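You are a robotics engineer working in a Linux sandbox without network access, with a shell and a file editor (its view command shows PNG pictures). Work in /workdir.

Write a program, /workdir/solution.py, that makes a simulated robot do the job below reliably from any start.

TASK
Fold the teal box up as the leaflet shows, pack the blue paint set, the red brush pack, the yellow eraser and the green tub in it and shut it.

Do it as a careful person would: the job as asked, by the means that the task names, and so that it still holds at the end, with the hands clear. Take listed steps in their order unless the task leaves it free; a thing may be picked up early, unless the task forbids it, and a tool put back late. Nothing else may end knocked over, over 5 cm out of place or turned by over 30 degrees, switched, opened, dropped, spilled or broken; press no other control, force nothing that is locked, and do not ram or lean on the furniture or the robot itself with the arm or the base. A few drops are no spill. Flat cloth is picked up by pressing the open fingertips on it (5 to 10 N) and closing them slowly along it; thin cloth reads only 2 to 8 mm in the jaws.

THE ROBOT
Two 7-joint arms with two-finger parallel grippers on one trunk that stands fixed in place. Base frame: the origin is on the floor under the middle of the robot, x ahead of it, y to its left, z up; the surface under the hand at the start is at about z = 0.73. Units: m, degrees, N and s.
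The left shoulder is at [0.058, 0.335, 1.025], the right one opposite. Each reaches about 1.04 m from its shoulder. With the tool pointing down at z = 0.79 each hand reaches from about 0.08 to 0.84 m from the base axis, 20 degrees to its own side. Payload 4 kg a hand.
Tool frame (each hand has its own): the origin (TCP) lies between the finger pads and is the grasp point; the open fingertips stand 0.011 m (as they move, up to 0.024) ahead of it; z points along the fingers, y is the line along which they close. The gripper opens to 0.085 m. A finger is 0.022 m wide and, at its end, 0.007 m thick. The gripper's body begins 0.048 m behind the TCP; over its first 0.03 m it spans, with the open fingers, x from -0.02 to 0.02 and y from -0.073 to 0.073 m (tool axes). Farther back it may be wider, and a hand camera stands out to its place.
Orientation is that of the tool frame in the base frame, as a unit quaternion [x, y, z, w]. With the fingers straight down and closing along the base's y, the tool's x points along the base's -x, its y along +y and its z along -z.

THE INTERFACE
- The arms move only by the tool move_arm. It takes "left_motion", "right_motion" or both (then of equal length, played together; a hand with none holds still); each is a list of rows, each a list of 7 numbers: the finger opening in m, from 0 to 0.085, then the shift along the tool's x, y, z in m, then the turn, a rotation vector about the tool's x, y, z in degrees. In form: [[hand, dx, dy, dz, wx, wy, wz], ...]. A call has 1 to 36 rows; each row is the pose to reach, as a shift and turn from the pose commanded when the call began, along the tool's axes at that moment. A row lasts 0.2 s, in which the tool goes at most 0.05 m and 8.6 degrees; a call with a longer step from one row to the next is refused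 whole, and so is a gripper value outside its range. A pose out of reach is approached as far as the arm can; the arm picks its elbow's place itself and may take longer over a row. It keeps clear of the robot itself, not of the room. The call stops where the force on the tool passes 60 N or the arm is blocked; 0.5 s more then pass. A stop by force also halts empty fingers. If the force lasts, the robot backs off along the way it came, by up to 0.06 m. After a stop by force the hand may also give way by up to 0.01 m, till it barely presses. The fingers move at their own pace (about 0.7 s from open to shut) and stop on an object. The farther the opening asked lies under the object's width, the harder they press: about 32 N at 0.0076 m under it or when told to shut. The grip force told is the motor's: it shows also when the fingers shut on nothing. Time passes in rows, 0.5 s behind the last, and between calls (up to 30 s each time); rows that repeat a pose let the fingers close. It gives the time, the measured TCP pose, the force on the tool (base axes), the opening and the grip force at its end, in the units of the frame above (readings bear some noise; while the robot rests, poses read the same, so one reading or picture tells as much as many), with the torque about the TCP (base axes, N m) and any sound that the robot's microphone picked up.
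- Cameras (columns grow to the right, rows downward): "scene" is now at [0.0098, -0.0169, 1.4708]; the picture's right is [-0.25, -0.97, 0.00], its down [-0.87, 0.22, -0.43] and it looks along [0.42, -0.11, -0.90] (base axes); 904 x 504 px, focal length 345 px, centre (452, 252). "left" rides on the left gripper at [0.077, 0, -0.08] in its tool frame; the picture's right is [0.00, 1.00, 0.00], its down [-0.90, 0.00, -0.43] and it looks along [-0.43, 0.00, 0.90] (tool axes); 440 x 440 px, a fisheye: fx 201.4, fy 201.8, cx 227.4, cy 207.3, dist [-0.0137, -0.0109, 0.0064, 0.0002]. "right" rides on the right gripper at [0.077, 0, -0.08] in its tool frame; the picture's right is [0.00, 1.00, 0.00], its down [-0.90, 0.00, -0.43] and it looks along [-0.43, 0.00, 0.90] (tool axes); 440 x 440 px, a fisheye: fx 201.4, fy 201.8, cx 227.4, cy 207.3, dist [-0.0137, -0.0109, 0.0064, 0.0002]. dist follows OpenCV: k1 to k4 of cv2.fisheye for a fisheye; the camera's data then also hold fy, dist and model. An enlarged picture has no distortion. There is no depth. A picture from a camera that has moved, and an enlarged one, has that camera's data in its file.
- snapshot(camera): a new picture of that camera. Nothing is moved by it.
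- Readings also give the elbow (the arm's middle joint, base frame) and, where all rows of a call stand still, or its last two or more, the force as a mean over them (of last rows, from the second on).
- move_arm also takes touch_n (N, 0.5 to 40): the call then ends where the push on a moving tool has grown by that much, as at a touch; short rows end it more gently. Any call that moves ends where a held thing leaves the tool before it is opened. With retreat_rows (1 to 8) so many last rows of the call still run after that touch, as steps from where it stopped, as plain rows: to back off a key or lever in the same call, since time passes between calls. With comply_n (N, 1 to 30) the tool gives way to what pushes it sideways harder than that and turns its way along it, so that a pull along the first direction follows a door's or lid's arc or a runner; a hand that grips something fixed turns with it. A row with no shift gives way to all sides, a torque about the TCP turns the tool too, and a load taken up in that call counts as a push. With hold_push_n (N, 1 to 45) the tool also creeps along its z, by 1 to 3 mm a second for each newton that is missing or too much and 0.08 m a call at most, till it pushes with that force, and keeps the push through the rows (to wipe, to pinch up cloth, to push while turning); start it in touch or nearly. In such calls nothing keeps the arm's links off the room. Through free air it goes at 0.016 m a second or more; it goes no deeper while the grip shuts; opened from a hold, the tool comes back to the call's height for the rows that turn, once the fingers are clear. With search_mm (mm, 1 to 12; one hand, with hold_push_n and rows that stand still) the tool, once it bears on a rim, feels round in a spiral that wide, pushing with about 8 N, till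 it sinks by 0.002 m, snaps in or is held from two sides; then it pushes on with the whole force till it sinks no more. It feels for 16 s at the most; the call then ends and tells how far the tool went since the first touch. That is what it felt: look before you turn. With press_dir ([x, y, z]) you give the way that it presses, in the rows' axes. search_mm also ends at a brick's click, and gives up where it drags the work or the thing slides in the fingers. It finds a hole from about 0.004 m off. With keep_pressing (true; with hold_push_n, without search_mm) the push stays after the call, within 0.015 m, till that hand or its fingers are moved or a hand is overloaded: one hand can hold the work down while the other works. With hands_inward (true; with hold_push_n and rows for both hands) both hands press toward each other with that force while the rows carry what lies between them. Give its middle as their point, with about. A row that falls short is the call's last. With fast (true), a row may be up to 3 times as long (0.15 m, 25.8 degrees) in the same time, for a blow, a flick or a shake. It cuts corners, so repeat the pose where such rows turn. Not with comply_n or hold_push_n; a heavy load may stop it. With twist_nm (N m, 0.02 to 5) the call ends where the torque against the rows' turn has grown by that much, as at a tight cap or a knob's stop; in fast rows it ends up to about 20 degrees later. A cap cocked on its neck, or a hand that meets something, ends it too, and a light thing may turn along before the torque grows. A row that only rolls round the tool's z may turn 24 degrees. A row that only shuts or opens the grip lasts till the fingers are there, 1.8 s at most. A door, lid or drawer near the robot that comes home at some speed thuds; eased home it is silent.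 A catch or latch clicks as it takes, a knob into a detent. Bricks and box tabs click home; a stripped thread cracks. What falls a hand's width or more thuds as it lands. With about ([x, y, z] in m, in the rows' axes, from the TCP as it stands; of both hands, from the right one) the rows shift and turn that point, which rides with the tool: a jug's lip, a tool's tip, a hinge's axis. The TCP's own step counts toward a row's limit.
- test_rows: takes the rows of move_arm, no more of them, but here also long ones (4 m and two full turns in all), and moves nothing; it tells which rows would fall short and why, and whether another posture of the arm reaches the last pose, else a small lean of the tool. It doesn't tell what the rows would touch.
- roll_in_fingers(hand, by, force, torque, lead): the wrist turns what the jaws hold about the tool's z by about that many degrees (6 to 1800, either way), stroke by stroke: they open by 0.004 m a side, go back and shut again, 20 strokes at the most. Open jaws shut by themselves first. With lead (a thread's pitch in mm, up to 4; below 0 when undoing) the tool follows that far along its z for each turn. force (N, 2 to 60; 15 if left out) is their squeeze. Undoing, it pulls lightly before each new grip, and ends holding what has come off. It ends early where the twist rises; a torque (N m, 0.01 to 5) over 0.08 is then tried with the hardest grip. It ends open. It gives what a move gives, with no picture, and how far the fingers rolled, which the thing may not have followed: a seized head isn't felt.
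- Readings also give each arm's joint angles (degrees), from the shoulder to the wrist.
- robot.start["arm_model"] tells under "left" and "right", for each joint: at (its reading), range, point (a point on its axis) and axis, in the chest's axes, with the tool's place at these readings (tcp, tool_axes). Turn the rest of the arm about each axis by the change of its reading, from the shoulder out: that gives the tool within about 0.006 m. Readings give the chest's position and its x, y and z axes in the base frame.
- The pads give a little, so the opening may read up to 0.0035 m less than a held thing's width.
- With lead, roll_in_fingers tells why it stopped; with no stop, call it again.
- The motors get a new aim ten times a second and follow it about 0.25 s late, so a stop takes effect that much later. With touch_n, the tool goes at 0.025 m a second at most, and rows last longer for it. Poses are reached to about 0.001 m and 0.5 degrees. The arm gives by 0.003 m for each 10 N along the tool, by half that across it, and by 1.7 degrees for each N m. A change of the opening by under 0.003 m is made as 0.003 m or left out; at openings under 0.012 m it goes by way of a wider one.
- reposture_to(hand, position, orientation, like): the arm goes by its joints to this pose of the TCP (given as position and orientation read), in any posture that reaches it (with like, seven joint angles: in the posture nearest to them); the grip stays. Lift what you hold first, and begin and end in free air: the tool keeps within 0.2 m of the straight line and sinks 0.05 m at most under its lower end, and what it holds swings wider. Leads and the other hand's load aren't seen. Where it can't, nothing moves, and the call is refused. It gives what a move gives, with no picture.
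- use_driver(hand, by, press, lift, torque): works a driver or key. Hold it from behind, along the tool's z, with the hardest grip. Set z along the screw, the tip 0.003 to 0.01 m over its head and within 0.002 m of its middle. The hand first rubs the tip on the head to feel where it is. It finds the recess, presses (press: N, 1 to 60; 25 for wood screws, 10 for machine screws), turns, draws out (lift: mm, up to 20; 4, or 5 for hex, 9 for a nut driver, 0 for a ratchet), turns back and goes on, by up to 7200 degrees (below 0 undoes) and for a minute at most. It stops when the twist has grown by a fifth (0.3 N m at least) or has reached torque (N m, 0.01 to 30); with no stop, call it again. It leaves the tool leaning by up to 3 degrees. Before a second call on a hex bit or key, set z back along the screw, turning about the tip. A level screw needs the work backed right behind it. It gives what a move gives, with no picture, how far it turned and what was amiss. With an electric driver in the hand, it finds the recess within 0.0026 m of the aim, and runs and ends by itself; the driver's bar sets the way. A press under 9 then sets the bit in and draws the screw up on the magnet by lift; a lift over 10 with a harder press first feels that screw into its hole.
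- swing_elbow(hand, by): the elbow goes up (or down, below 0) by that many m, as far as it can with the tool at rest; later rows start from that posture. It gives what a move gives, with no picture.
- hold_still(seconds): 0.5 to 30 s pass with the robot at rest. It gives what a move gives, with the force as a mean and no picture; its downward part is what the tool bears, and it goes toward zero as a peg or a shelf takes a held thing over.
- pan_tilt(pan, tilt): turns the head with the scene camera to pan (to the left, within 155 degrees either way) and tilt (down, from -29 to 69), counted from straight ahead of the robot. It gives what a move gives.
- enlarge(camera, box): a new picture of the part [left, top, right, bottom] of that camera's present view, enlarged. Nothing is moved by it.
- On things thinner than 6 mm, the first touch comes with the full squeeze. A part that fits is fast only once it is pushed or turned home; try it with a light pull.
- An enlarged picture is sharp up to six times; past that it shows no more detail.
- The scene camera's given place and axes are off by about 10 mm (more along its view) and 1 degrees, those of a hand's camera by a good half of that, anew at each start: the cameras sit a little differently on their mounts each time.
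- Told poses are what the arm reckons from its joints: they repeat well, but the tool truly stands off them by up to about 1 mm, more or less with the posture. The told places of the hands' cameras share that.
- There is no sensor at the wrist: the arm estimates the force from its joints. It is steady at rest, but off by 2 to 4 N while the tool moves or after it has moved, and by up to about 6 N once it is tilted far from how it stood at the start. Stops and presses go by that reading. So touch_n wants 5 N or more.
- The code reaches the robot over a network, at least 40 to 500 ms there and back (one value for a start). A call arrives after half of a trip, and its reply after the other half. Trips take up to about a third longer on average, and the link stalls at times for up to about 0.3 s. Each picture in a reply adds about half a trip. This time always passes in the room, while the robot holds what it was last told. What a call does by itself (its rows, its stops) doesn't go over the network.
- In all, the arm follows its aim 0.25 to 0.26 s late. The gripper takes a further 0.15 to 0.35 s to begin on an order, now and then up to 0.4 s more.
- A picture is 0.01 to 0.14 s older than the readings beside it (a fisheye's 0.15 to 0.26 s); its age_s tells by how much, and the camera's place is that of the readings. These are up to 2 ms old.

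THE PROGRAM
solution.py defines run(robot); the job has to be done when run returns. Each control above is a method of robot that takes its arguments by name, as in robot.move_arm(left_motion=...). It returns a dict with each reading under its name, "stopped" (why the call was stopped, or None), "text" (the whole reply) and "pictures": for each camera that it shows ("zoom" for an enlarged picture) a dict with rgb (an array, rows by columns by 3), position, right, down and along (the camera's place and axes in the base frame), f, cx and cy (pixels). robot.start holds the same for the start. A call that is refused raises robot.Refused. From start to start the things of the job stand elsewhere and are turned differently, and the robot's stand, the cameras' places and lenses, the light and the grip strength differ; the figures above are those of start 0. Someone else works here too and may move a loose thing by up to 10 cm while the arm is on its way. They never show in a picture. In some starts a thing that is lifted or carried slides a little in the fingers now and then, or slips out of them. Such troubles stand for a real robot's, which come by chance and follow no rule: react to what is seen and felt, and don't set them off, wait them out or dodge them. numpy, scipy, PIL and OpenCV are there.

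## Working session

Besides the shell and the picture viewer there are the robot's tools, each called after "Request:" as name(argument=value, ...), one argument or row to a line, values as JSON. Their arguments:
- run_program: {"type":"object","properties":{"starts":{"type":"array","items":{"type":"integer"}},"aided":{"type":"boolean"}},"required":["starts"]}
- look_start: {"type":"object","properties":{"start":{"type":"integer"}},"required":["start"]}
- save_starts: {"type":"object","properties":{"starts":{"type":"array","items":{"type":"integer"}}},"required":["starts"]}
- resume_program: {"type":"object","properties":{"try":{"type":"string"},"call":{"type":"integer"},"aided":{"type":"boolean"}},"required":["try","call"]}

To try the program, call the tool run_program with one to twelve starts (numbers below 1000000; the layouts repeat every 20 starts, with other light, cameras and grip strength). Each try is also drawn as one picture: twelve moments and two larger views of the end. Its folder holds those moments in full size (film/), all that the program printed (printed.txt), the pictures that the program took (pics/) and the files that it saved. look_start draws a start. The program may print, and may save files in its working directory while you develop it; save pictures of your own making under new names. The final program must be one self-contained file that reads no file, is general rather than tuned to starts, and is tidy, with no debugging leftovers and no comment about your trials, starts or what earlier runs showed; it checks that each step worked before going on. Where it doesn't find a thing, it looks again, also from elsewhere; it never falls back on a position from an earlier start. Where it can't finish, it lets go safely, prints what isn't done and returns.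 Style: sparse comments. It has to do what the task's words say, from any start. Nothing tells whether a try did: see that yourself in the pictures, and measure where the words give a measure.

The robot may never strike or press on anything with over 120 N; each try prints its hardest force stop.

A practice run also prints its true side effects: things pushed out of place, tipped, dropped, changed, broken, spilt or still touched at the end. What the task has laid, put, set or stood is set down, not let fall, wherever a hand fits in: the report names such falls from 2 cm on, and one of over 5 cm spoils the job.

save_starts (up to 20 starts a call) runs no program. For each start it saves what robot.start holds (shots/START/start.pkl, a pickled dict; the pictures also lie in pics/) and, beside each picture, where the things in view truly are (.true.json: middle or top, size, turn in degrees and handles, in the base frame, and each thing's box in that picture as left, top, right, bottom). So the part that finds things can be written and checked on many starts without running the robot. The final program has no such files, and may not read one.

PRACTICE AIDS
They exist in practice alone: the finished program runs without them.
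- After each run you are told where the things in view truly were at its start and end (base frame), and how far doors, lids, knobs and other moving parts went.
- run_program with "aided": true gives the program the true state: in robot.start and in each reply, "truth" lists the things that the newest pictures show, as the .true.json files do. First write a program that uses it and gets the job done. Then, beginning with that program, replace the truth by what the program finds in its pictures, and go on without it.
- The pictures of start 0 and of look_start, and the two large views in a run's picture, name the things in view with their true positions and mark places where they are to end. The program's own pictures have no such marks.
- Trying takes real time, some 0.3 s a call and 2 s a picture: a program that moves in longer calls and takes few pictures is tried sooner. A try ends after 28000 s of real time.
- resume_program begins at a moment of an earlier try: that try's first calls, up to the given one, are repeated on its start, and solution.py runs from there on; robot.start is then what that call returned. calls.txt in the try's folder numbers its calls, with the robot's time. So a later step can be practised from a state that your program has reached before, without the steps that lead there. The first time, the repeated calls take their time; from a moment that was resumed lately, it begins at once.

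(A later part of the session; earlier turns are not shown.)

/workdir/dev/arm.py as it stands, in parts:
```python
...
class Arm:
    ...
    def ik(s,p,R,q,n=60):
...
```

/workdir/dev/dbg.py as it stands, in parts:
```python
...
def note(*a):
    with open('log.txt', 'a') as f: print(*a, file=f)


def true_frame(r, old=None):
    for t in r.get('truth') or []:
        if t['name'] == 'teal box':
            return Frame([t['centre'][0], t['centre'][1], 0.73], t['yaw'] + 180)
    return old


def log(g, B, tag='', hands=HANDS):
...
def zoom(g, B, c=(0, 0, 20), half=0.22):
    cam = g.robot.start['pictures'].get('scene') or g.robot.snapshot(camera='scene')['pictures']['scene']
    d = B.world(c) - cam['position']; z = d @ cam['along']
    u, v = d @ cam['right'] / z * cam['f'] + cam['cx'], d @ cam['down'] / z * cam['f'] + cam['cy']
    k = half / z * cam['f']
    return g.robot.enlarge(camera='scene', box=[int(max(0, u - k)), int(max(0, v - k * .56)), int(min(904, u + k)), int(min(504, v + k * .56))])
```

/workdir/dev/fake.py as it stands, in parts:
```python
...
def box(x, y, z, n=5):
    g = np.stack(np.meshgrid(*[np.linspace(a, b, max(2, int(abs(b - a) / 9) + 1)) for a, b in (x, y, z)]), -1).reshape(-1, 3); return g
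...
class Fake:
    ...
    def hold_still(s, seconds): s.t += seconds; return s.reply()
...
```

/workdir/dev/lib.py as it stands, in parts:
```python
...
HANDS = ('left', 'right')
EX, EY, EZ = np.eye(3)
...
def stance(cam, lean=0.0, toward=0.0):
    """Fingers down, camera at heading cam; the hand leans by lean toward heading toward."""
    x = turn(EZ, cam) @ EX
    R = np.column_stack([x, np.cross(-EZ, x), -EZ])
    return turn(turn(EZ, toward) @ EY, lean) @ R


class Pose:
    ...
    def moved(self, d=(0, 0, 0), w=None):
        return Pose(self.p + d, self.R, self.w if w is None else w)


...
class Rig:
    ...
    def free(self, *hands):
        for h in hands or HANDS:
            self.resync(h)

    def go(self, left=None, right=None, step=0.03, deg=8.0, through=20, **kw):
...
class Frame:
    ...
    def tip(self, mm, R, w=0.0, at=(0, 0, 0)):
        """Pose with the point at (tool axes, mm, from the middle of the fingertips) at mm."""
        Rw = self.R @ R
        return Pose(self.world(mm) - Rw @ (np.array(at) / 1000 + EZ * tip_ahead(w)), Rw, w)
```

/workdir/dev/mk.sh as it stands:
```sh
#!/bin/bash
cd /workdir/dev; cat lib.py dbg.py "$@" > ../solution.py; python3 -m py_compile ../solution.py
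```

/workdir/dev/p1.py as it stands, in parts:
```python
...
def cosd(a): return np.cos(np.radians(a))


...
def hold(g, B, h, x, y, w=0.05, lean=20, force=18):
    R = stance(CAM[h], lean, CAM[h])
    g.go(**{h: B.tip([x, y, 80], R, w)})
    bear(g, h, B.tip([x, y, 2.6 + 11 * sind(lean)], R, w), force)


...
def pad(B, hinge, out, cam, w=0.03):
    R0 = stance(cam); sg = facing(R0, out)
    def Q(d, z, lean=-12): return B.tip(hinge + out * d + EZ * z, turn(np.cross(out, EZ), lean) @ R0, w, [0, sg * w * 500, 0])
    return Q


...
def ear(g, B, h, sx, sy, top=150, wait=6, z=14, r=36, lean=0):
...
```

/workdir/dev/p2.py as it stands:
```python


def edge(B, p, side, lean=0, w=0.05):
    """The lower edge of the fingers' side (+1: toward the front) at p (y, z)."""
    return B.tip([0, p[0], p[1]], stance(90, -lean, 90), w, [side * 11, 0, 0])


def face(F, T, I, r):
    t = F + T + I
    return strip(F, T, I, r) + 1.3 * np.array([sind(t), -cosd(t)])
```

View /workdir/tmp/a.png

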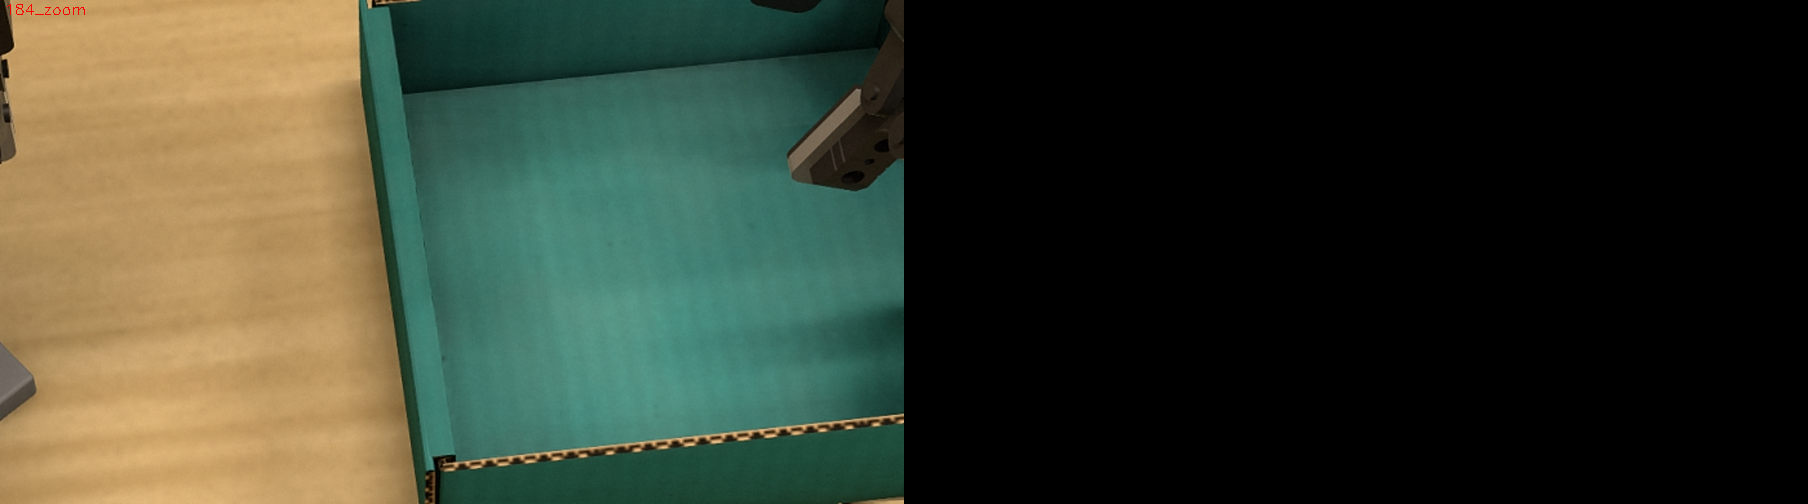

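View /workdir/runs/003_start19/pics/008_zoom.png

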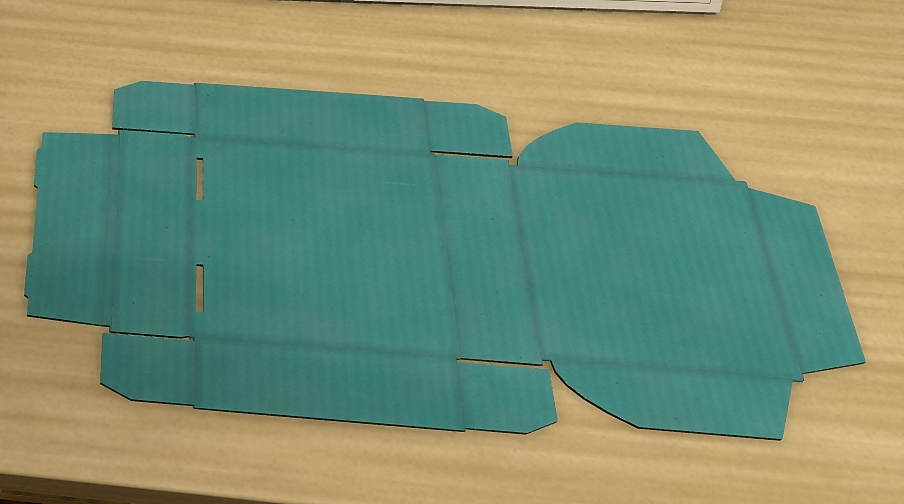

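```bash
cd /workdir && cat dev/arm.py; python3 -c "
import pickle;s=pickle.load(open('shots/1/start.pkl','rb'))
for h in ('left','right'):
    m=s['arm_model'][h]; print(h,[ (j['range']) for j in m['joints']] if 'joints' in m else m)
"; grep -l "hardest press" -r runs/*/ | head; ls runs/039_start1; cat runs/039_start1/printed.txt | head
```

```text
import numpy as np, pickle
from scipy.spatial.transform import Rotation as Rot
class Arm:
    def __init__(s, start, hand):
        m=start['arm_model'][hand]; s.at=np.array(m['at']); s.rng=np.array(m['range'])
        s.pt=np.array(m['point']); s.ax=np.array(m['axis']); s.ax/=np.linalg.norm(s.ax,axis=1)[:,None]
        s.tcp=np.array(m['tcp']); s.R0=np.array(m['tool_axes']).T
        s.c=np.array(start['chest position'])
    def fk(s,q):
        R=np.eye(3); t=s.c.copy(); P=[];A=[]
        for i in range(7):
            P.append(R@s.pt[i]+t); A.append(R@s.ax[i])
            r=Rot.from_rotvec(s.ax[i]*np.radians(q[i]-s.at[i])).as_matrix()
            t=t+R@(s.pt[i]-r@s.pt[i]); R=R@r
        return R@s.tcp+t, R@s.R0, np.array(P), np.array(A)
    def ik(s,p,R,q,n=60):
        q=np.array(q,float)
        for _ in range(n):
            pp,RR,P,A=s.fk(q)
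            e=np.r_[p-pp,0.3*Rot.from_matrix(R@RR.T).as_rotvec()]
            if np.linalg.norm(e)<1e-4: break
            J=np.vstack([np.cross(A,pp-P).T,0.3*A.T])
            d=np.degrees(J.T@np.linalg.solve(J@J.T+1e-4*np.eye(6),e))
            d*=min(1,15/np.abs(d).max())
            q=np.clip(q+d,s.rng[:,0]+2,s.rng[:,1]-2)
        return q,np.linalg.norm(e)
left {'at': [-16.96, 32.87, -34.48, 82.04, 18.98, 70.92, 160.54], 'range': [[-175.0, 175.0], [-126.0, 126.0], [-175.0, 175.0], [2.0, 145.0], [-175.0, 175.0], [-117.0, 117.0], [-175.0, 175.0]], 'point': [[0.06, 0.33, -0.1284], [0.0584, 0.3351, 0.0], [0.1658, 0.3745, 0.1767], [0.2736, 0.4019, 0.3554], [0.458, 0.3305, 0.2892], [0.5524, 0.297, 0.2546], [0.5523, 0.2968, 0.0871]], 'axis': [[0.0, 0.0, -1.0], [-0.2916, 0.9565, 0.0], [0.5191, 0.1583, 0.8399], [0.2145, 0.9271, -0.3073], [0.8912, -0.3145, -0.3268], [0.3328, 0.943, 0.0001], [0.0001, 0.0001, -1.0]], 'slides': [False, False, False, False, False, False, False], 'tcp': [0.5523, 0.2969, -0.0549], 'tool_axes': [[-1.0, -0.0004, -0.0001], [-0.0004, 1.0, 0.0001], [0.0001, 0.0001, -1.0]]}
right {'at': [-13.07, 32.8, -51.44, 82.01, 25.74, 77.41, 140.54], 'range': [[-175.0, 175.0], [-126.0, 126.0], [-175.0, 175.0], [2.0, 145.0], [-175.0, 175.0], [-117.0, 117.0], [-175.0, 175.0]], 'point': [[0.06, -0.33, -0.1284], [0.0588, -0.3352, 0.0], [0.1684, -0.3672, 0.1768], [0.2762, -0.3882, 0.3564], [0.4301, -0.2541, 0.3137], [0.5099, -0.1883, 0.2907], [0.5098, -0.1882, 0.1232]], 'axis': [[0.0, 0.0, 1.0], [0.2261, 0.9741, 0.0], [-0.5277, 0.1225, -0.8405], [-0.4994, 0.7558, 0.4236], [-0.7538, -0.62, 0.2176], [-0.6353, 0.7723, -0.0003], [-0.0005, 0.0, 1.0]], 'slides': [False, False, False, False, False, False, False], 'tcp': [0.5099, -0.1882, -0.0189], 'tool_axes': [[-1.0, 0.0002, -0.0005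], [0.0002, 1.0, 0.0], [0.0005, 0.0, -1.0]]}
runs/039_start1/log.txt
calls.txt
film
film.png
log.txt
pics
printed.txt
solution.py
```

```bash
cd /workdir && cat > tmp/rect.py <<'EOF'
import cv2,numpy as np
im=cv2.imread('runs/003_start19/pics/008_zoom.png')
# picture left = +Y, picture top = +X
src=np.float32([[195,84],[423,99],[465,431],[194,408],[43,132],[27,316]])
dst=np.float32([[132.7,83.3],[132.7,-83.3],[-132.7,-83.3],[-132.7,83.3],[79.5,194.7],[-79.5,194.7]])
k=2.6
to=lambda p:np.c_[(215-p[:,1])*k,(150-p[:,0])*k]
H,_=cv2.findHomography(src,to(dst).astype(np.float32))
o=cv2.warpPerspective(im,H,(int(575*k),int(300*k)),flags=cv2.INTER_CUBIC)
hsv=cv2.cvtColor(o,cv2.COLOR_BGR2HSV); m=((hsv[...,0]>65)&(hsv[...,0]<105)&(hsv[...,2]>60)).astype(np.uint8)
c=max(cv2.findContours(m,cv2.RETR_EXTERNAL,cv2.CHAIN_APPROX_NONE)[0],key=len)
a=cv2.approxPolyDP(c,2.0,True)[:,0]
print([(round(150-p[1]/k,1),round(215-p[0]/k,1)) for p in a.tolist()])
cv2.polylines(o,[a],True,(0,0,255),1); cv2.imwrite('tmp/a.png',o)
EOF
python3 tmp/rect.py; python3 - <<'EOF'
import json,glob
T=json.load(open(glob.glob('/workdir/shots/19/pics/*scene*.true.json')[0]))['things']
for t in T: print({k:v for k,v in t.items() if k not in('box',)})
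EOF
```

```text
[(77.3, 195.0), (65.4, 195.4), (62.3, 198.1), (46.2, 198.5), (31.2, 198.1), (26.5, 195.0), (-23.8, 194.6), (-26.9, 195.0), (-31.2, 198.1), (-61.2, 197.7), (-62.7, 195.4), (-65.8, 194.6), (-76.5, 194.6), (-79.2, 140.4), (-80.0, 138.8), (-83.5, 138.5), (-83.8, 134.2), (-83.5, 92.3), (-81.9, 87.7), (-83.1, 83.5), (-84.6, 83.5), (-85.8, 86.2), (-85.0, 138.5), (-86.5, 143.1), (-121.2, 143.5), (-131.5, 123.8), (-131.2, 85.4), (-131.5, 83.8), (-133.5, 83.1), (-131.5, -82.3), (-129.6, -83.8), (-129.2, -120.4), (-118.5, -139.2), (-83.8, -139.2), (-84.6, -84.2), (-81.9, -83.1), (-80.8, -86.2), (-80.4, -135.8), (-76.9, -136.9), (-77.3, -142.3), (-83.8, -143.5), (-91.5, -148.1), (-101.2, -158.1), (-109.2, -170.0), (-118.1, -187.3), (-117.3, -268.8), (-78.8, -284.2), (-76.5, -286.2), (-76.2, -291.2), (-70.8, -292.7), (-58.1, -332.3), (59.2, -332.7), (70.4, -294.2), (76.2, -291.9), (76.2, -286.9), (118.1, -270.4), (119.2, -188.8), (111.5, -173.1), (101.5, -158.1), (93.5, -149.6), (87.7, -145.8), (78.1, -142.7), (76.9, -137.7), (81.5, -135.0), (81.5, -86.2), (83.1, -83.5), (85.4, -84.2), (85.8, -139.6), (120.4, -139.6), (130.4, -121.2), (130.8, -84.2), (132.7, -81.9), (134.6, 51.9), (134.6, 82.3), (132.7, 85.0), (133.5, 123.1), (123.1, 143.5), (88.1, 143.5), (86.9, 136.2), (86.9, 84.6), (85.4, 83.8), (83.5, 85.0), (83.5, 89.2), (85.4, 91.2), (85.8, 135.4), (85.0, 139.2), (81.9, 138.8), (80.4, 140.4), (78.5, 192.7)]
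{'name': 'teal box', 'centre': [0.52, -0.163, 0.731], 'size': [0.163, 0.173, 0.003], 'yaw': -179.0, 'tilt': 0, 'foot_top_z': [0.73, 0.733]}
{'name': 'blue paint set', 'centre': [0.593, 0.257, 0.752], 'size': [0.112, 0.052, 0.021], 'yaw': -56.0, 'tilt': 0, 'foot_top_z': [0.742, 0.763]}
{'name': 'teal box inside', 'top': [0.52, -0.165, 0.733], 'size': [0.136, 0.136], 'yaw': -179.0}
{'name': 'red brush pack', 'centre': [0.665, 0.307, 0.751], 'size': [0.128, 0.026, 0.018], 'yaw': -56.0, 'tilt': 0, 'foot_top_z': [0.742, 0.76]}
{'name': 'yellow eraser', 'centre': [0.489, 0.236, 0.751], 'size': [0.044, 0.034, 0.018], 'yaw': -56.0, 'tilt': 0, 'foot_top_z': [0.742, 0.76]}
{'name': 'green tub', 'centre': [0.537, 0.167, 0.76], 'size': [0.036, 0.036, 0.037], 'yaw': -56.0, 'tilt': 0, 'foot_top_z': [0.742, 0.779]}
{'name': 'teal box right side', 'centre': [0.412, -0.165, 0.731], 'moves': 'turns', 'axis': [-0.02, 1.0, 0.0], 'pivot': [0.438, -0.165, 0.731], 'now': -0.0, 'shut_open': [90.0, 0.0]}
{'name': 'teal box right front ear', 'centre': [0.411, -0.053, 0.731], 'handles': [[0.414, -0.03, 0.731]], 'moves': 'turns', 'axis': [1.0, 0.02, 0.0], 'pivot': [0.41, -0.082, 0.731], 'now': -0.0, 'shut_open': [90.0, 0.0]}
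{'name': 'starter goods board', 'centre': [0.583, 0.25, 0.736], 'size': [0.17, 0.28, 0.012], 'yaw': -56.0, 'tilt': 0, 'foot_top_z': [0.73, 0.742]}
{'name': 'teal box front wall', 'centre': [0.518, -0.051, 0.731], 'moves': 'turns', 'axis': [1.0, 0.02, 0.0], 'pivot': [0.518, -0.077, 0.731], 'now': -0.0, 'shut_open': [90.0, 0.0]}
{'name': 'teal box wall top', 'centre': [0.517, -0.022, 0.731], 'moves': 'turns', 'axis': [1.0, 0.02, 0.0], 'pivot': [0.517, -0.026, 0.731], 'now': -0.0, 'shut_open': [90.0, 0.0]}
{'name': 'teal box inner wall', 'centre': [0.516, 0.006, 0.731], 'handles': [[0.516, 0.023, 0.731]], 'moves': 'turns', 'axis': [1.0, 0.02, 0.0], 'pivot': [0.517, -0.019, 0.731], 'now': -0.0, 'shut_open': [90.0, 0.0]}
{'name': 'teal box right back ear', 'centre': [0.415, -0.277, 0.731], 'handles': [[0.419, -0.299, 0.731]], 'moves': 'turns', 'axis': [-1.0, -0.02, 0.0], 'pivot': [0.413, -0.249, 0.731], 'now': 0.0, 'shut_open': [90.0, 0.0]}
{'name': 'teal box back wall', 'centre': [0.522, -0.276, 0.731], 'moves': 'turns', 'axis': [-1.0, -0.02, 0.0], 'pivot': [0.521, -0.25, 0.731], 'now': -0.0, 'shut_open': [90.0, 0.0]}
{'name': 'teal box left side', 'centre': [0.627, -0.161, 0.731], 'moves': 'turns', 'axis': [0.02, -1.0, 0.0], 'pivot': [0.601, -0.162, 0.731], 'now': -0.0, 'shut_open': [90.0, 0.0]}
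{'name': 'teal box left front ear', 'centre': [0.625, -0.049, 0.731], 'handles': [[0.614, -0.026, 0.731]], 'moves': 'turns', 'axis': [1.0, 0.02, 0.0], 'pivot': [0.626, -0.078, 0.731], 'now': -0.0, 'shut_open': [90.0, 0.0]}
```

View /workdir/tmp/a.png

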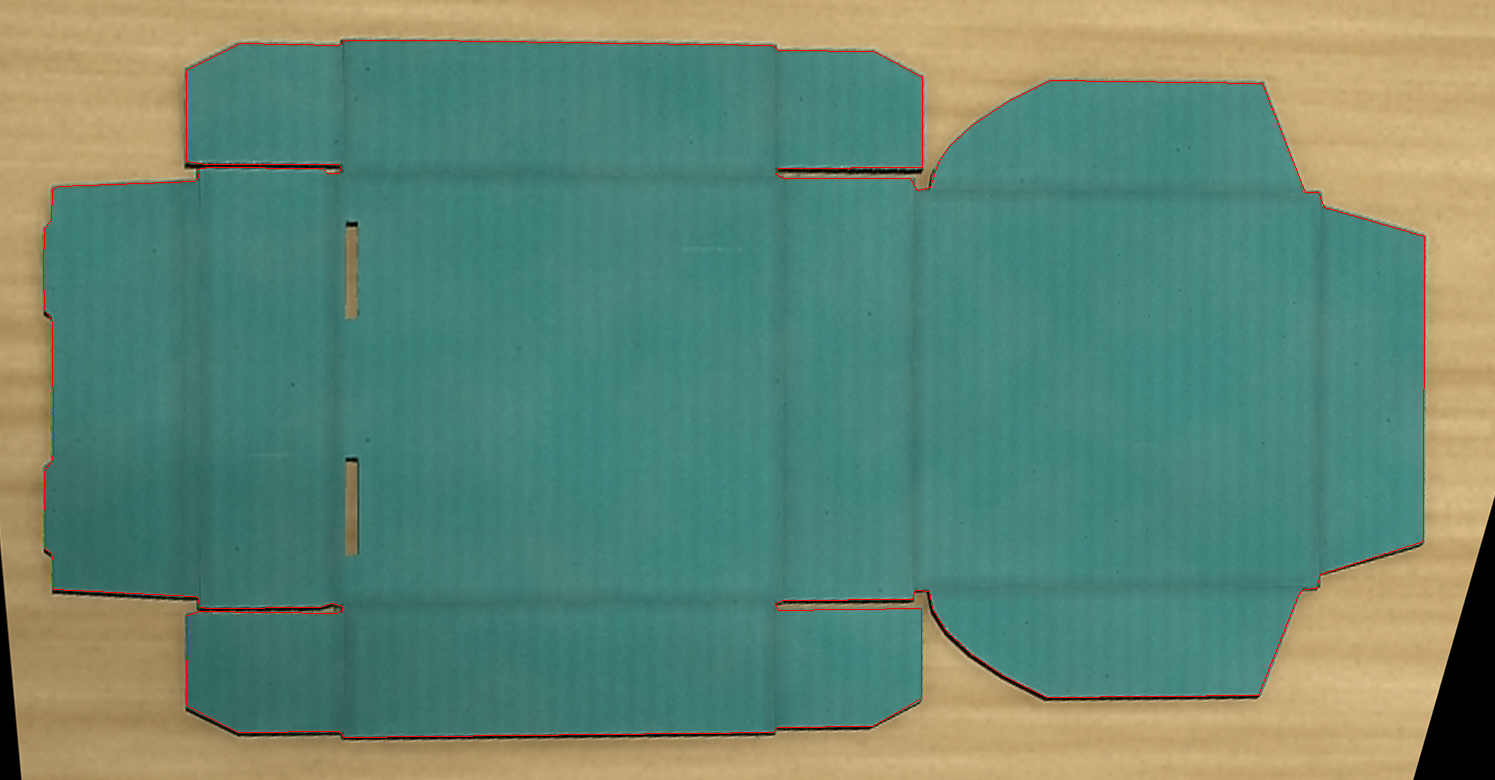

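```bash
cd /workdir
cat > tmp/kin.py <<'EOF'
import sys,pickle,itertools,numpy as np
sys.path.insert(0,'/workdir/dev')
from arm import Arm
from lib import *
from fake import cloud
st=pickle.load(open('/workdir/shots/1/start.pkl','rb')); A=Arm(st,'right')
sind=lambda a:np.sin(np.radians(a)); cosd=lambda a:np.cos(np.radians(a))
def dr(t): return np.array([0,-cosd(t),sind(t)])
H0=np.array([0,-86.6,1.3])
def wing(B,s,a,b,gam,cam):
    u,n=dr(b),dr(b+90); d=s*EX*cosd(a)+n*sind(a); m=-s*EX*sind(a)+n*cosd(a)
    z=-(u*cosd(gam)+d*sind(gam)); y=cam*m; R=np.column_stack([np.cross(y,z),y,z])
    return B.tip(H0+u*(51.2+140)+s*77.5*EX+d*42.5+z*25,R,0)
def flap(B,P,b,gam,cam):
    d=dr(b+P); z=-(d*cosd(gam)+EX*sind(gam)); y=cam*dr(b+P+90); R=np.column_stack([np.cross(y,z),y,z])
    return B.tip(H0+dr(b)*214.2+d*20,R,0)
def track(ps):
    best=None
    for seed in ([0,40,0,90,0,60,-100],[0,40,0,90,0,60,0],[0,40,0,90,0,60,100],[-20,50,40,90,-40,60,-100],[20,50,-40,90,40,60,-100],[20,50,-40,90,40,60,50]):
        q,e=A.ik(ps[len(ps)//2].p,ps[len(ps)//2].R,seed,100); Q=[];E=0
        for half in (ps[len(ps)//2::-1],ps[len(ps)//2:]):
            qq=q
            for p in half: qq,e=A.ik(p.p,p.R,qq); Q.append(qq); E=max(E,e)
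        Q=np.array(Q); mg=np.minimum(Q-A.rng[:,0],A.rng[:,1]-Q).min(0); mg[3]=145-Q[:,3].max()
        sc=(E<1e-3)*mg.min()-E
        if best is None or sc>best[0]: best=(sc,mg.argmin()+1,Q[len(ps)//2].round(),Q[-1].round())
    return best
for x0 in (0.40,0.47,0.52):
  B=Frame([x0,-0.15,0.73],0)
  for s in (-1,1):
    for b in (35,50):
        for cam in (1,-1):
            ps=[wing(B,s,a,b,40,cam) for a in np.linspace(0,145,11)]
            r=track(ps)
            if r[0]>3: print('x',x0,'wing',s,'b',b,'cam',cam,'camdir0',ps[0].R[:,0].round(1),'margin %.0f J%d'%r[:2],r[2].astype(int),r[3].astype(int))
  for cam in (1,-1):
    ps=[flap(B,140*t,45-30*t,0,cam) for t in np.linspace(0,1,11)]; r=track(ps)
    print('x',x0,'flap cam',cam,ps[0].R[:,0].round(1),'margin %.0f J%d'%r[:2],r[2].astype(int),r[3].astype(int))
EOF
python3 tmp/kin.py
```

```text
x 0.4 flap cam 1 [-1.  0.  0.] margin 2 J7 [-83  72 -87 100  28  74 173] [ 12  63 -28 114  67  90  85]
x 0.4 flap cam -1 [1. 0. 0.] margin 23 J4 [-81  60 -72 100  13  69   9] [ 15  62 -23 114  66  86 -93]
x 0.47 flap cam 1 [-1.  0.  0.] margin 2 J7 [-73  73 -85  89  28  77 173] [  9  64 -27 102  71  93  97]
x 0.47 flap cam -1 [1. 0. 0.] margin 35 J4 [-61  49 -41  89 -11  72  30] [ 28  60   2 102  56  72 -73]
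x 0.52 wing -1 b 35 cam 1 camdir0 [-0.8  0.5 -0.4] margin 5 J4 [-109  100  -84  134   70   34  150] [-41  69 -60  67  24  99  38]
x 0.52 wing -1 b 35 cam -1 camdir0 [ 0.8 -0.5  0.4] margin 5 J4 [-107   91  -76  134   59   23  -19] [ -31   59  -29   68    4   95 -124]
x 0.52 flap cam 1 [-1.  0.  0.] margin 2 J7 [-66  75 -85  79  30  80 173] [  8  66 -26  92  73  95 105]
x 0.52 flap cam -1 [1. 0. 0.] margin 42 J6 [-56  53 -43  80  -9  75  25] [ 26  62   4  93  56  75 -65]
```

```bash
cd /workdir && python3 - <<'EOF'
s=open('tmp/kin.py').read(); s=s[:s.index('for x0 in')]; open('tmp/kin0.py','w').write(s)
EOF
cat > tmp/kin.py <<'EOF'
exec(open('/workdir/tmp/kin0.py').read())
for x0,y0 in ((0.47,-0.15),(0.50,-0.07)):
  B=Frame([x0,y0,0.73],0)
  for s in (-1,1):
    for b in (30,50,75):
      for gam in (20,35):
        o='x%.2f y%.2f wing %2d b%d g%d'%(x0,y0,s,b,gam)
        for cam in (1,-1):
            ps=[wing(B,s,a,b,gam,cam) for a in np.linspace(0,140,9)]
            r=track(ps); o+=' | cam%2d %5.2f J%d'%(cam,r[0],r[1])
        print(o)
EOF
time python3 tmp/kin.py
```

```text
x0.47 y-0.15 wing -1 b30 g20 | cam 1  7.43 J7 | cam-1 21.52 J4
x0.47 y-0.15 wing -1 b30 g35 | cam 1  7.78 J4 | cam-1  7.73 J4
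x0.47 y-0.15 wing -1 b50 g20 | cam 1  8.97 J4 | cam-1  8.96 J4
x0.47 y-0.15 wing -1 b50 g35 | cam 1 -0.08 J4 | cam-1 -0.08 J4
x0.47 y-0.15 wing -1 b75 g20 | cam 1  3.25 J4 | cam-1  2.89 J4
x0.47 y-0.15 wing -1 b75 g35 | cam 1 -0.12 J4 | cam-1 -0.16 J4
x0.47 y-0.15 wing  1 b30 g20 | cam 1  2.16 J6 | cam-1  2.90 J6
x0.47 y-0.15 wing  1 b30 g35 | cam 1 -0.20 J6 | cam-1 -0.20 J6
x0.47 y-0.15 wing  1 b50 g20 | cam 1 14.78 J7 | cam-1 17.56 J6
x0.47 y-0.15 wing  1 b50 g35 | cam 1 -0.14 J6 | cam-1 -0.14 J6
x0.47 y-0.15 wing  1 b75 g20 | cam 1 14.19 J6 | cam-1 22.44 J6
x0.47 y-0.15 wing  1 b75 g35 | cam 1 -0.08 J6 | cam-1 -0.07 J6
x0.50 y-0.07 wing -1 b30 g20 | cam 1 14.36 J4 | cam-1 14.34 J4
x0.50 y-0.07 wing -1 b30 g35 | cam 1 -0.02 J4 | cam-1 -0.02 J4
x0.50 y-0.07 wing -1 b50 g20 | cam 1  5.53 J4 | cam-1  5.52 J4
x0.50 y-0.07 wing -1 b50 g35 | cam 1 -0.13 J4 | cam-1 -0.13 J4
x0.50 y-0.07 wing -1 b75 g20 | cam 1  8.08 J4 | cam-1  8.03 J4
x0.50 y-0.07 wing -1 b75 g35 | cam 1 -0.07 J4 | cam-1 -0.09 J4
x0.50 y-0.07 wing  1 b30 g20 | cam 1  8.81 J6 | cam-1  9.80 J6
x0.50 y-0.07 wing  1 b30 g35 | cam 1 -0.18 J6 | cam-1 -0.18 J6
x0.50 y-0.07 wing  1 b50 g20 | cam 1 14.82 J6 | cam-1 19.97 J6
x0.50 y-0.07 wing  1 b50 g35 | cam 1 -0.12 J6 | cam-1 -0.12 J6
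x0.50 y-0.07 wing  1 b75 g20 | cam 1  5.05 J7 | cam-1 17.75 J6
x0.50 y-0.07 wing  1 b75 g35 | cam 1 -0.15 J6 | cam-1 -0.14 J6
real	0m10.032s
user	0m10.200s
sys	0m0.028s
```

```bash
cd /workdir && cat dev/lay.py | head -40; python3 - <<'EOF'
import json,glob,numpy as np
for n in range(20):
    T={}
    for f in glob.glob(f'/workdir/shots/{n}/pics/*.true.json'):
        for t in json.load(open(f))['things']: T[t['name']]=t
    b=T['teal box']; l=[v for k,v in T.items() if 'leaflet' in k]; g=T.get('starter goods board')
    print(n,'box',b['centre'][:2],round((b['yaw']+360)%360-180),'| leaf',[(v['centre'],v['size'],v['yaw']) for v in l],'| board',g and (g['centre'][:2],g['yaw']), [k for k in T if not any(s in k for s in('teal','leaflet','board','paint','brush','eraser','tub'))])
EOF
```

```text
import json,pickle,numpy as np,cv2,glob
tiles=[]
for s in range(20):
    st=pickle.load(open(f'shots/{s}/start.pkl','rb'))
    T={t['name']:t for t in json.load(open(glob.glob(f'shots/{s}/pics/*scene*.true.json')[0]))['things']}
    b=T['teal box']; g=T.get('starter goods board',{'centre':[0,0],'yaw':0})
    print(s,b['centre'][:2],(b['yaw']+360)%360-180,g['centre'][:2],g['yaw'],end=' | ' if s%2==0 else '\n')
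    c=st['pictures']['scene']
    ys,xs=np.meshgrid(np.linspace(.6,-.75,360),np.linspace(.95,.1,227))
    P=np.dstack([xs,ys,np.full_like(xs,.73)])-c['position']
    z=P@c['along']
    im=cv2.remap(c['rgb'][...,::-1].copy(),(P@c['right']/z*c['f']+c['cx']).astype('f'),(P@c['down']/z*c['f']+c['cy']).astype('f'),cv2.INTER_LINEAR)
    for x in (.3,.5,.7):
        for y in (-.4,-.2,0,.2,.4): cv2.circle(im,(int((.6-y)/1.35*360),int((.95-x)/.85*227)),1,(0,0,255),-1)
    cv2.putText(im,str(s),(4,16),0,.6,(0,0,255),2); tiles.append(im)
cv2.imwrite('tmp/a.png',np.vstack([np.hstack(tiles[i:i+4]) for i in range(0,20,4)]))
0 box [0.525, -0.21] -33 | leaf [] | board ([0.662, 0.205], -10.0) []
1 box [0.472, -0.249] -38 | leaf [] | board ([0.428, 0.202], 36.0) []
2 box [0.481, -0.108] 9 | leaf [] | board ([0.53, 0.211], -108.0) []
3 box [0.49, -0.135] -18 | leaf [] | board ([0.561, 0.233], -150.0) []
4 box [0.392, -0.167] -10 | leaf [([0.669, -0.229, 0.863], [0.42, 0.193, 0.265], -88.0)] | board ([0.411, 0.249], -42.0) []
5 box [0.39, -0.053] -8 | leaf [] | board ([0.521, 0.301], -140.0) []
6 box [0.444, -0.288] -23 | leaf [([0.763, -0.068, 0.863], [0.42, 0.193, 0.265], -82.0)] | board ([0.419, 0.17], -150.0) []
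7 box [0.497, -0.15] 9 | leaf [] | board ([0.561, 0.247], -163.0) []
8 box [0.465, -0.171] -16 | leaf [([0.772, -0.01, 0.863], [0.42, 0.193, 0.265], -95.0)] | board None []
9 box [0.501, -0.201] -37 | leaf [] | board ([0.537, 0.165], 68.0) []
10 box [0.537, -0.136] 24 | leaf [] | board ([0.544, 0.247], 142.0) []
11 box [0.552, -0.187] -38 | leaf [] | board ([0.654, 0.184], 77.0) []
12 box [0.511, -0.265] 24 | leaf [] | board ([0.473, 0.211], 3.0) []
13 box [0.443, -0.16] -10 | leaf [] | board ([0.534, 0.178], 180.0) []
14 box [0.559, -0.168] 8 | leaf [] | board ([0.644, 0.189], -76.0) []
15 box [0.504, -0.079] -5 | leaf [([0.779, -0.127, 0.863], [0.42, 0.193, 0.265], -93.0)] | board ([0.438, 0.25], 144.0) []
16 box [0.35, -0.144] 24 | leaf [] | board ([0.452, 0.193], -109.0) []
17 box [0.498, -0.18] 25 | leaf [] | board ([0.503, 0.244], -22.0) []
18 box [0.564, -0.194] -37 | leaf [] | board ([0.595, 0.25], 60.0) []
19 box [0.52, -0.163] 1 | leaf [] | board ([0.583, 0.25], -56.0) []
```

```bash
cd /workdir && python3 dev/lay.py >/dev/null
```

```text
(no output)
```

View /workdir/tmp/a.png

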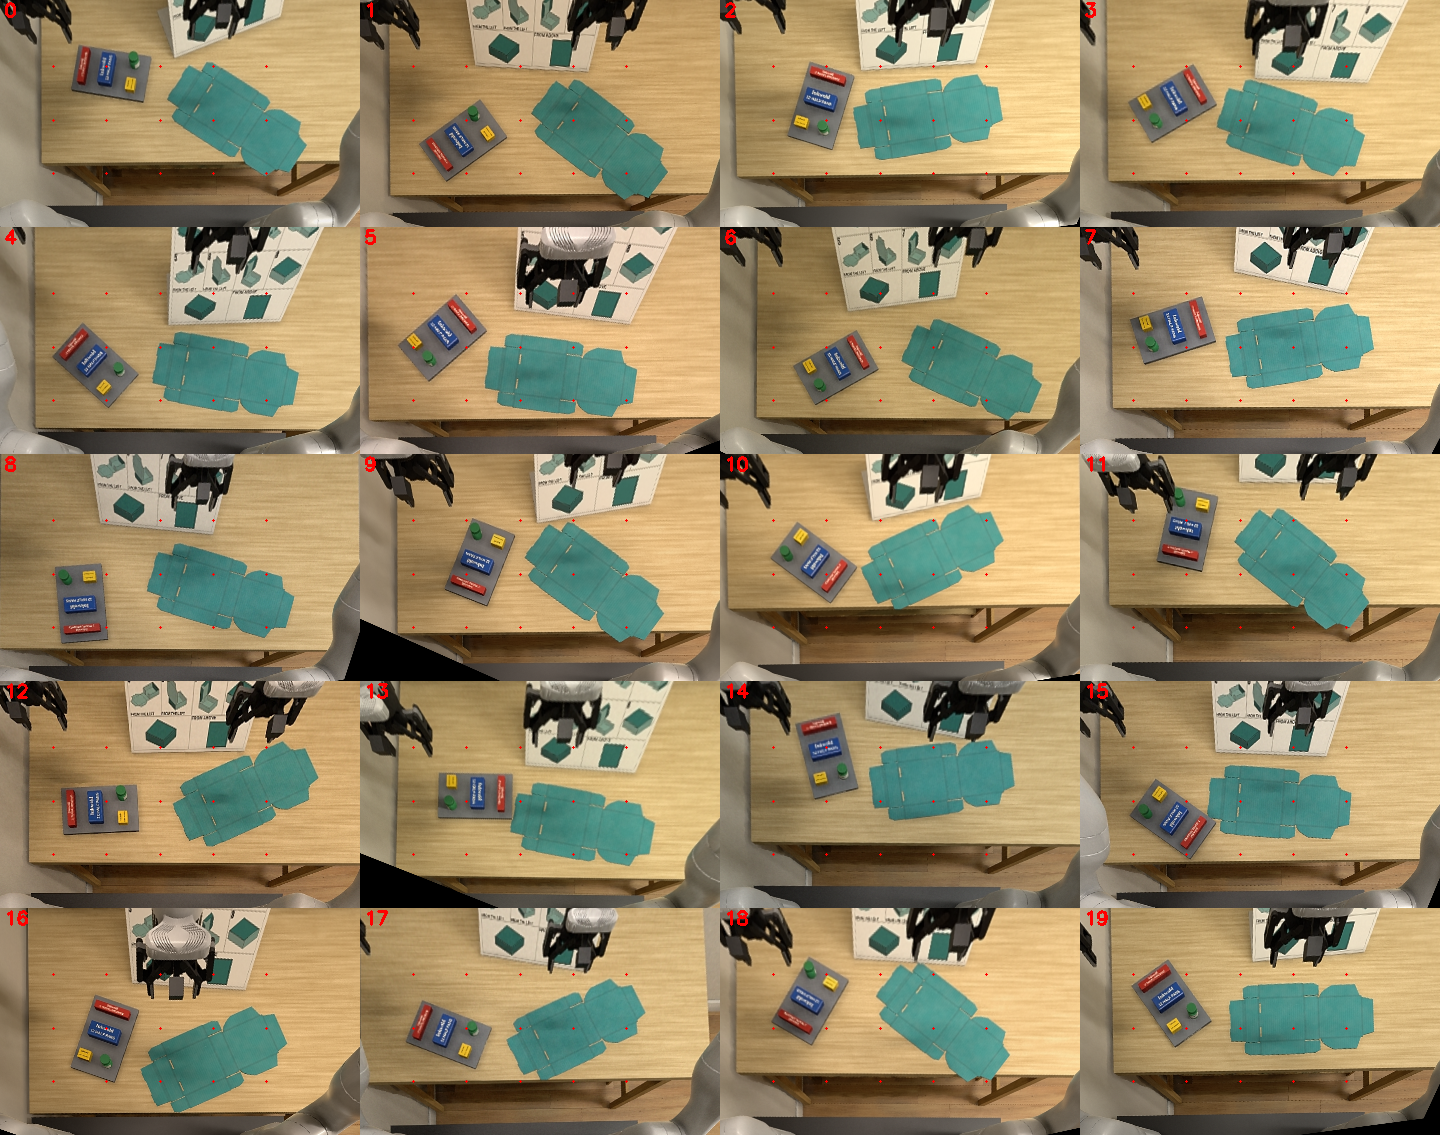

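```bash
cd /workdir && tail -3 runs/039_start1/calls.txt; python3 - <<'EOF'
s=open('dev/dbg.py').read()
s+='''


class Watch:
    def __init__(self, robot):
        self.r, self.seen = robot, {}

    def __getattr__(self, k):
        f = getattr(self.r, k)
        if not callable(f) or k == 'Refused': return f
        def call(**kw):
            r = f(**kw)
            for key in r:
                if (key.startswith('hardest') or key.startswith('stops so') or 'sound' in key or 'heard' in key) and self.seen.get(key) != r[key]:
                    self.seen[key] = r[key]; note('   !!', r.get('clock'), key, r[key], r.get('stopped'))
            return r
        return call
'''
open('dev/dbg.py','w').write(s)
EOF
cat > dev/p3.py <<'EOF'


BACK = np.array([0, -86.6, 1.3])


def ray(t):
    return np.array([0, -cosd(t), sind(t)])


def axes(y, z):
    return np.column_stack([np.cross(y, z), y, z])


def on_flap(B, back, lid, flap, r=21, w=0.0):
    t = back + lid + flap
    q = B.tip(BACK + ray(back) * 51.2 + ray(back + lid) * 163 + ray(t) * r, axes(-ray(t + 90), -ray(t)))
    return q.moved(w=w)


def on_wing(B, s, back, a, tilt=22, depth=23, w=0.0):
    u, n = ray(back), ray(back + 90)
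    d, m = s * EX * cosd(a) + n * sind(a), n * cosd(a) - s * EX * sind(a)
    z = -(u * cosd(tilt) + d * sind(tilt))
    return B.tip(BACK + u * 191.5 + s * 77.5 * EX + d * 43 + z * depth, axes(-m, z)).moved(w=w)


def backed(q, d, w):
    return q.moved(-q.R[:, 2] * d, w)


def back_up(g, B):
    h = 'right'; H = (h,); L = 257.1
    Q = pad(B, BACK * EY, -EY, 0)
    g.go(right=Q(L + 9, 90)); g.go(right=Q(L + 9, 25)); g.free(h)
    g.go(right=[Q(L + 8, -0.5), Q(L - 4, -0.5)], step=0.006); log(g, B, 'bite', H)
    def scoop(a, lean, k, bite):
        return Q(L * cosd(a) - k * sind(lean) - bite, L * sind(a) - k * cosd(lean), lean)
    for args in ((4, -12, 0, 4), (8, -12, 1, 4), (15, 0, 5, 4), (22, 15, 10, 2), (30, 32, 16, 0), (38, 48, 22, 0)):
        g.go(right=scoop(*args), step=0.008, deg=4); log(g, B, 'a%d' % args[0], H)
    g.go(right=[on_flap(B, 41, 0, 0, w=0.03), on_flap(B, 41, 0, 0), on_flap(B, 41, 0, 0)]); log(g, B, 'pinch', H)
    for b in (55, 70, 80, 90):
        g.go(right=[on_flap(B, a, 0, 0, 23) for a in (b - 7, b)], step=0.012); log(g, B, 'B%d' % b, H)
    g.last = g.robot.hold_still(seconds=2)
    g.go(right=[on_flap(B, a, 0, 0, 22) for a in (80, 70, 60, 48)], step=0.02)
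    q = on_flap(B, 48, 0, 0, w=0.085)
    g.go(right=[q, q, backed(q, 0.04, 0.085)]); log(g, B, 'rest', H)


def wing(g, B, s, back=48, top=140):
    h = 'right'; H = (h,)
    q = on_wing(B, s, back, 0)
    g.go(right=backed(q, 0.10, 0.085)); g.go(right=q.moved(w=0.085), step=0.02); log(g, B, 'at', H)
    g.go(right=q); log(g, B, 'pinch', H)
    for a in (30, 60, 90, 115, top):
        g.go(right=[on_wing(B, s, back, b) for b in (a - 18, a - 9, a)], deg=5); log(g, B, 'W%d' % a, HANDS if a == top else H)
    zoom(g, B, (0, -180, 120), half=0.2)
    g.last = g.robot.hold_still(seconds=8); log(g, B, 'held', ())
    g.go(right=[on_wing(B, s, back, b) for b in np.linspace(top, 88, 6)])
    q = on_wing(B, s, back, 88, w=0.035)
    g.go(right=[q, q, backed(q, 0.10, 0.035)], step=0.02); log(g, B, 'rest', H)


def flap(g, B, back=48, low=18, top=138):
    h = 'right'; H = (h,)
    q = on_flap(B, back, 0, 0)
    g.go(right=backed(q, 0.07, 0.085)); g.go(right=q.moved(w=0.085), step=0.02); g.go(right=q); log(g, B, 'pinch', H)
    at = lambda t: on_flap(B, back + (low - back) * t, 0, top * t)
    for t in (0.2, 0.4, 0.6, 0.8, 1):
        g.go(right=[at(t - 0.13), at(t - 0.065), at(t)], deg=5); log(g, B, 'P%d' % (top * t), HANDS if t == 1 else H)
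    zoom(g, B, (0, -180, 80), half=0.2)
    g.last = g.robot.hold_still(seconds=8); log(g, B, 'held', ())
    g.go(right=[on_flap(B, low + (40 - low) * t, 0, top + (85 - top) * t) for t in np.linspace(0, 1, 6)])
    q = on_flap(B, 40, 0, 85, w=0.04)
    g.go(right=[q, q, backed(q, 0.07, 0.04)], step=0.02); log(g, B, 'rest', H)
EOF
cat > dev/e13.py <<'EOF'

def run(robot):
    robot = Watch(robot)
    g = Rig(robot); g.last = robot.hold_still(seconds=0.5); g.free(); B = true_frame(g.last)
    g.go(right=B.tip([0, -140, 110], stance(-90), 0))
    hold(g, B, 'left', 0, 35, w=0.06, lean=25, force=20); log(g, B, 'hold')
    ear(g, B, 'right', -1, -1, top=160, wait=8); ear(g, B, 'right', 1, -1, top=160, wait=8)
    g.go(right=B.tip([0, -250, 110], stance(-90), 0.03))
    B = true_frame(g.last)
    back_up(g, B)
    B = true_frame(g.last)
    wing(g, B, -1)
    g.go(right=backed(on_flap(B, 48, 0, 0), 0.09, 0.085))
    wing(g, B, 1)
    g.go(right=backed(on_flap(B, 48, 0, 0), 0.09, 0.085))
    flap(g, B)
    g.go(right=B.tip([0, -330, 300], stance(0), 0.04))
    zoom(g, B, (0, -130, 80), half=0.25)
EOF
dev/mk.sh p1.py p2.py p3.py e13.py; RES=1 python3 dev/fake.py 1 0.455 -0.161
```

```text
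142 324.1 s move_arm
143 324.2 s snapshot
144 324.5 s enlarge
call 46 reach right 0.135 q[-22.0, 84.0, -27.0, 4.0, -9.0, 115.0, 14.0] run:483>wing:447>call:192
call 65 hands 5 mm run:485>flap:464>call:192
dry ok: 70 calls, 176 s
```

```bash
cd /workdir && python3 - <<'EOF'
s=open('dev/p3.py').read()
s=s.replace("g.go(right=backed(q, 0.10, 0.085)); g.go(right=q.moved(w=0.085), step=0.02); log(g, B, 'at', H)","up = B.R @ ray(back)\n    g.go(right=[q.moved(up * 0.085, 0.085), q.moved(up * 0.04, 0.085), q.moved(w=0.085)], step=0.025); log(g, B, 'at', H)")
s=s.replace("g.go(right=[q, q, backed(q, 0.10, 0.035)], step=0.02)","g.go(right=[q, q, backed(q, 0.03, 0.035), q.moved(up * 0.11)], step=0.02)")
s=s.replace("low=18","low=11")
open('dev/p3.py','w').write(s)
s=open('dev/e13.py').read().replace("0.09, 0.085","0.045, 0.085")
open('dev/e13.py','w').write(s)
EOF
dev/mk.sh p1.py p2.py p3.py e13.py; RES=1 python3 dev/fake.py 1 0.455 -0.161
```

```text
call 45 reach right 0.023 q[-32.0, 69.0, -30.0, 30.0, -5.0, 115.0, 18.0] run:484>wing:448>call:192
dry ok: 68 calls, 175 s
```

```bash
cd /workdir && sed -i 's/g.go(right=\[q.moved(up \* 0.085, 0.085), q.moved(up \* 0.04, 0.085), q.moved(w=0.085)\]/g.go(right=[on_wing(B, s, back, 0, 3).moved(up * 0.085, 0.085), q.moved(up * 0.025, 0.085), q.moved(w=0.085)]/' dev/p3.py && dev/mk.sh p1.py p2.py p3.py e13.py; RES=1 python3 dev/fake.py 1 0.455 -0.161
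```

```text
dry ok: 68 calls, 175 s
```

Request:
resume_program(
  try="039_start1",
  call=142,
  aided=true,
)

```text
start 1: the program ran to its end; ended at 497 s after 74 calls; force stops 0; side effects: starter box is still touched; picture: runs/040_start1/film.png
truly, at the start (base frame, m): teal box middle [0.472, -0.249, 0.731], turned 142.0 degrees; blue paint set middle [0.421, 0.212, 0.752], turned 36.0 degrees; teal box inside top [0.471, -0.251, 0.733], turned 142.0 degrees; red brush pack middle [0.37, 0.283, 0.751], turned 36.0 degrees; yellow eraser middle [0.444, 0.108, 0.751], turned 36.0 degrees; green tub middle [0.512, 0.157, 0.76], turned 36.0 degrees; teal box front wall middle [0.541, -0.161, 0.731], turned to -0.0 degrees (shut 90.0, open 0.0); starter goods board middle [0.428, 0.202, 0.736], turned 36.0 degrees; teal box wall top middle [0.559, -0.138, 0.731], turned to -0.0 degrees (shut 90.0, open 0.0); teal box inner wall middle [0.577, -0.116, 0.731], turned to -0.0 degrees (shut 90.0, open 0.0); teal box right front ear middle [0.457, -0.095, 0.731], turned to -0.0 degrees (shut 90.0, open 0.0); teal box right side middle [0.388, -0.184, 0.731], turned to -0.0 degrees (shut 90.0, open 0.0); teal box left front ear middle [0.626, -0.227, 0.731], turned to -0.0 degrees (shut 90.0, open 0.0); teal box left side middle [0.557, -0.315, 0.731], turned to -0.0 degrees (shut 90.0, open 0.0); teal box back wall middle [0.403, -0.338, 0.731], turned to -0.0 degrees (shut 90.0, open 0.0); teal box right back ear middle [0.319, -0.272, 0.731], turned to 0.0 degrees (shut 90.0, open 0.0)
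truly, at the end (base frame, m): teal box middle [0.456, -0.162, 0.731], turned 180.0 degrees; blue paint set middle [0.421, 0.212, 0.752], turned 36.0 degrees; teal box inside top [0.456, -0.164, 0.733], turned 180.0 degrees; red brush pack middle [0.37, 0.283, 0.751], turned 36.0 degrees; yellow eraser middle [0.443, 0.108, 0.751], turned 36.0 degrees; green tub middle [0.512, 0.157, 0.76], turned 36.0 degrees; teal box inner wall middle [0.457, -0.083, 0.757], turned to 89.2 degrees (shut 90.0, open 0.0); teal box front wall middle [0.457, -0.075, 0.757], turned to 89.4 degrees (shut 90.0, open 0.0); teal box wall top middle [0.457, -0.079, 0.783], turned to 90.0 degrees (shut 90.0, open 0.0); teal box left front ear middle [0.509, -0.079, 0.757], turned to 89.6 degrees (shut 90.0, open 0.0); teal box right front ear middle [0.404, -0.078, 0.757], turned to 89.6 degrees (shut 90.0, open 0.0); teal box left side middle [0.538, -0.163, 0.757], turned to 89.2 degrees (shut 90.0, open 0.0); teal box right side middle [0.374, -0.162, 0.757], turned to 89.2 degrees (shut 90.0, open 0.0); teal box left back ear middle [0.509, -0.243, 0.757], turned to 95.9 degrees (shut 90.0, open 0.0); teal box right back ear middle [0.402, -0.242, 0.757], turned to 97.1 degrees (shut 90.0, open 0.0); teal box back wall middle [0.455, -0.275, 0.731], turned to 0.0 degrees (shut 90.0, open 0.0)
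truly, parts that move: teal box front wall turns from 90 (shut) to 0 (open) degrees: -0 at the start, -0 to 90.6 on the way, 89.4 at the end; teal box wall top turns from 90 (shut) to 0 (open) degrees: -0 at the start, -0 to 90.1 on the way, 90 at the end; teal box inner wall turns from 90 (shut) to 0 (open) degrees: -0 at the start, -0 to 108.7 on the way, 89.2 at the end; teal box right front ear turns from 90 (shut) to 0 (open) degrees: -0 at the start, -0 to 89.6 on the way, 89.6 at the end; teal box right side turns from 90 (shut) to 0 (open) degrees: -0 at the start, -0 to 89.3 on the way, 89.2 at the end; teal box left front ear turns from 90 (shut) to 0 (open) degrees: -0 at the start, -0 to 89.6 on the way, 89.6 at the end; teal box left side turns from 90 (shut) to 0 (open) degrees: -0 at the start, -0 to 89.3 on the way, 89.2 at the end; teal box back wall turns from 90 (shut) to 0 (open) degrees: -0 at the start, -0 to 0.1 on the way, 0 at the end
```

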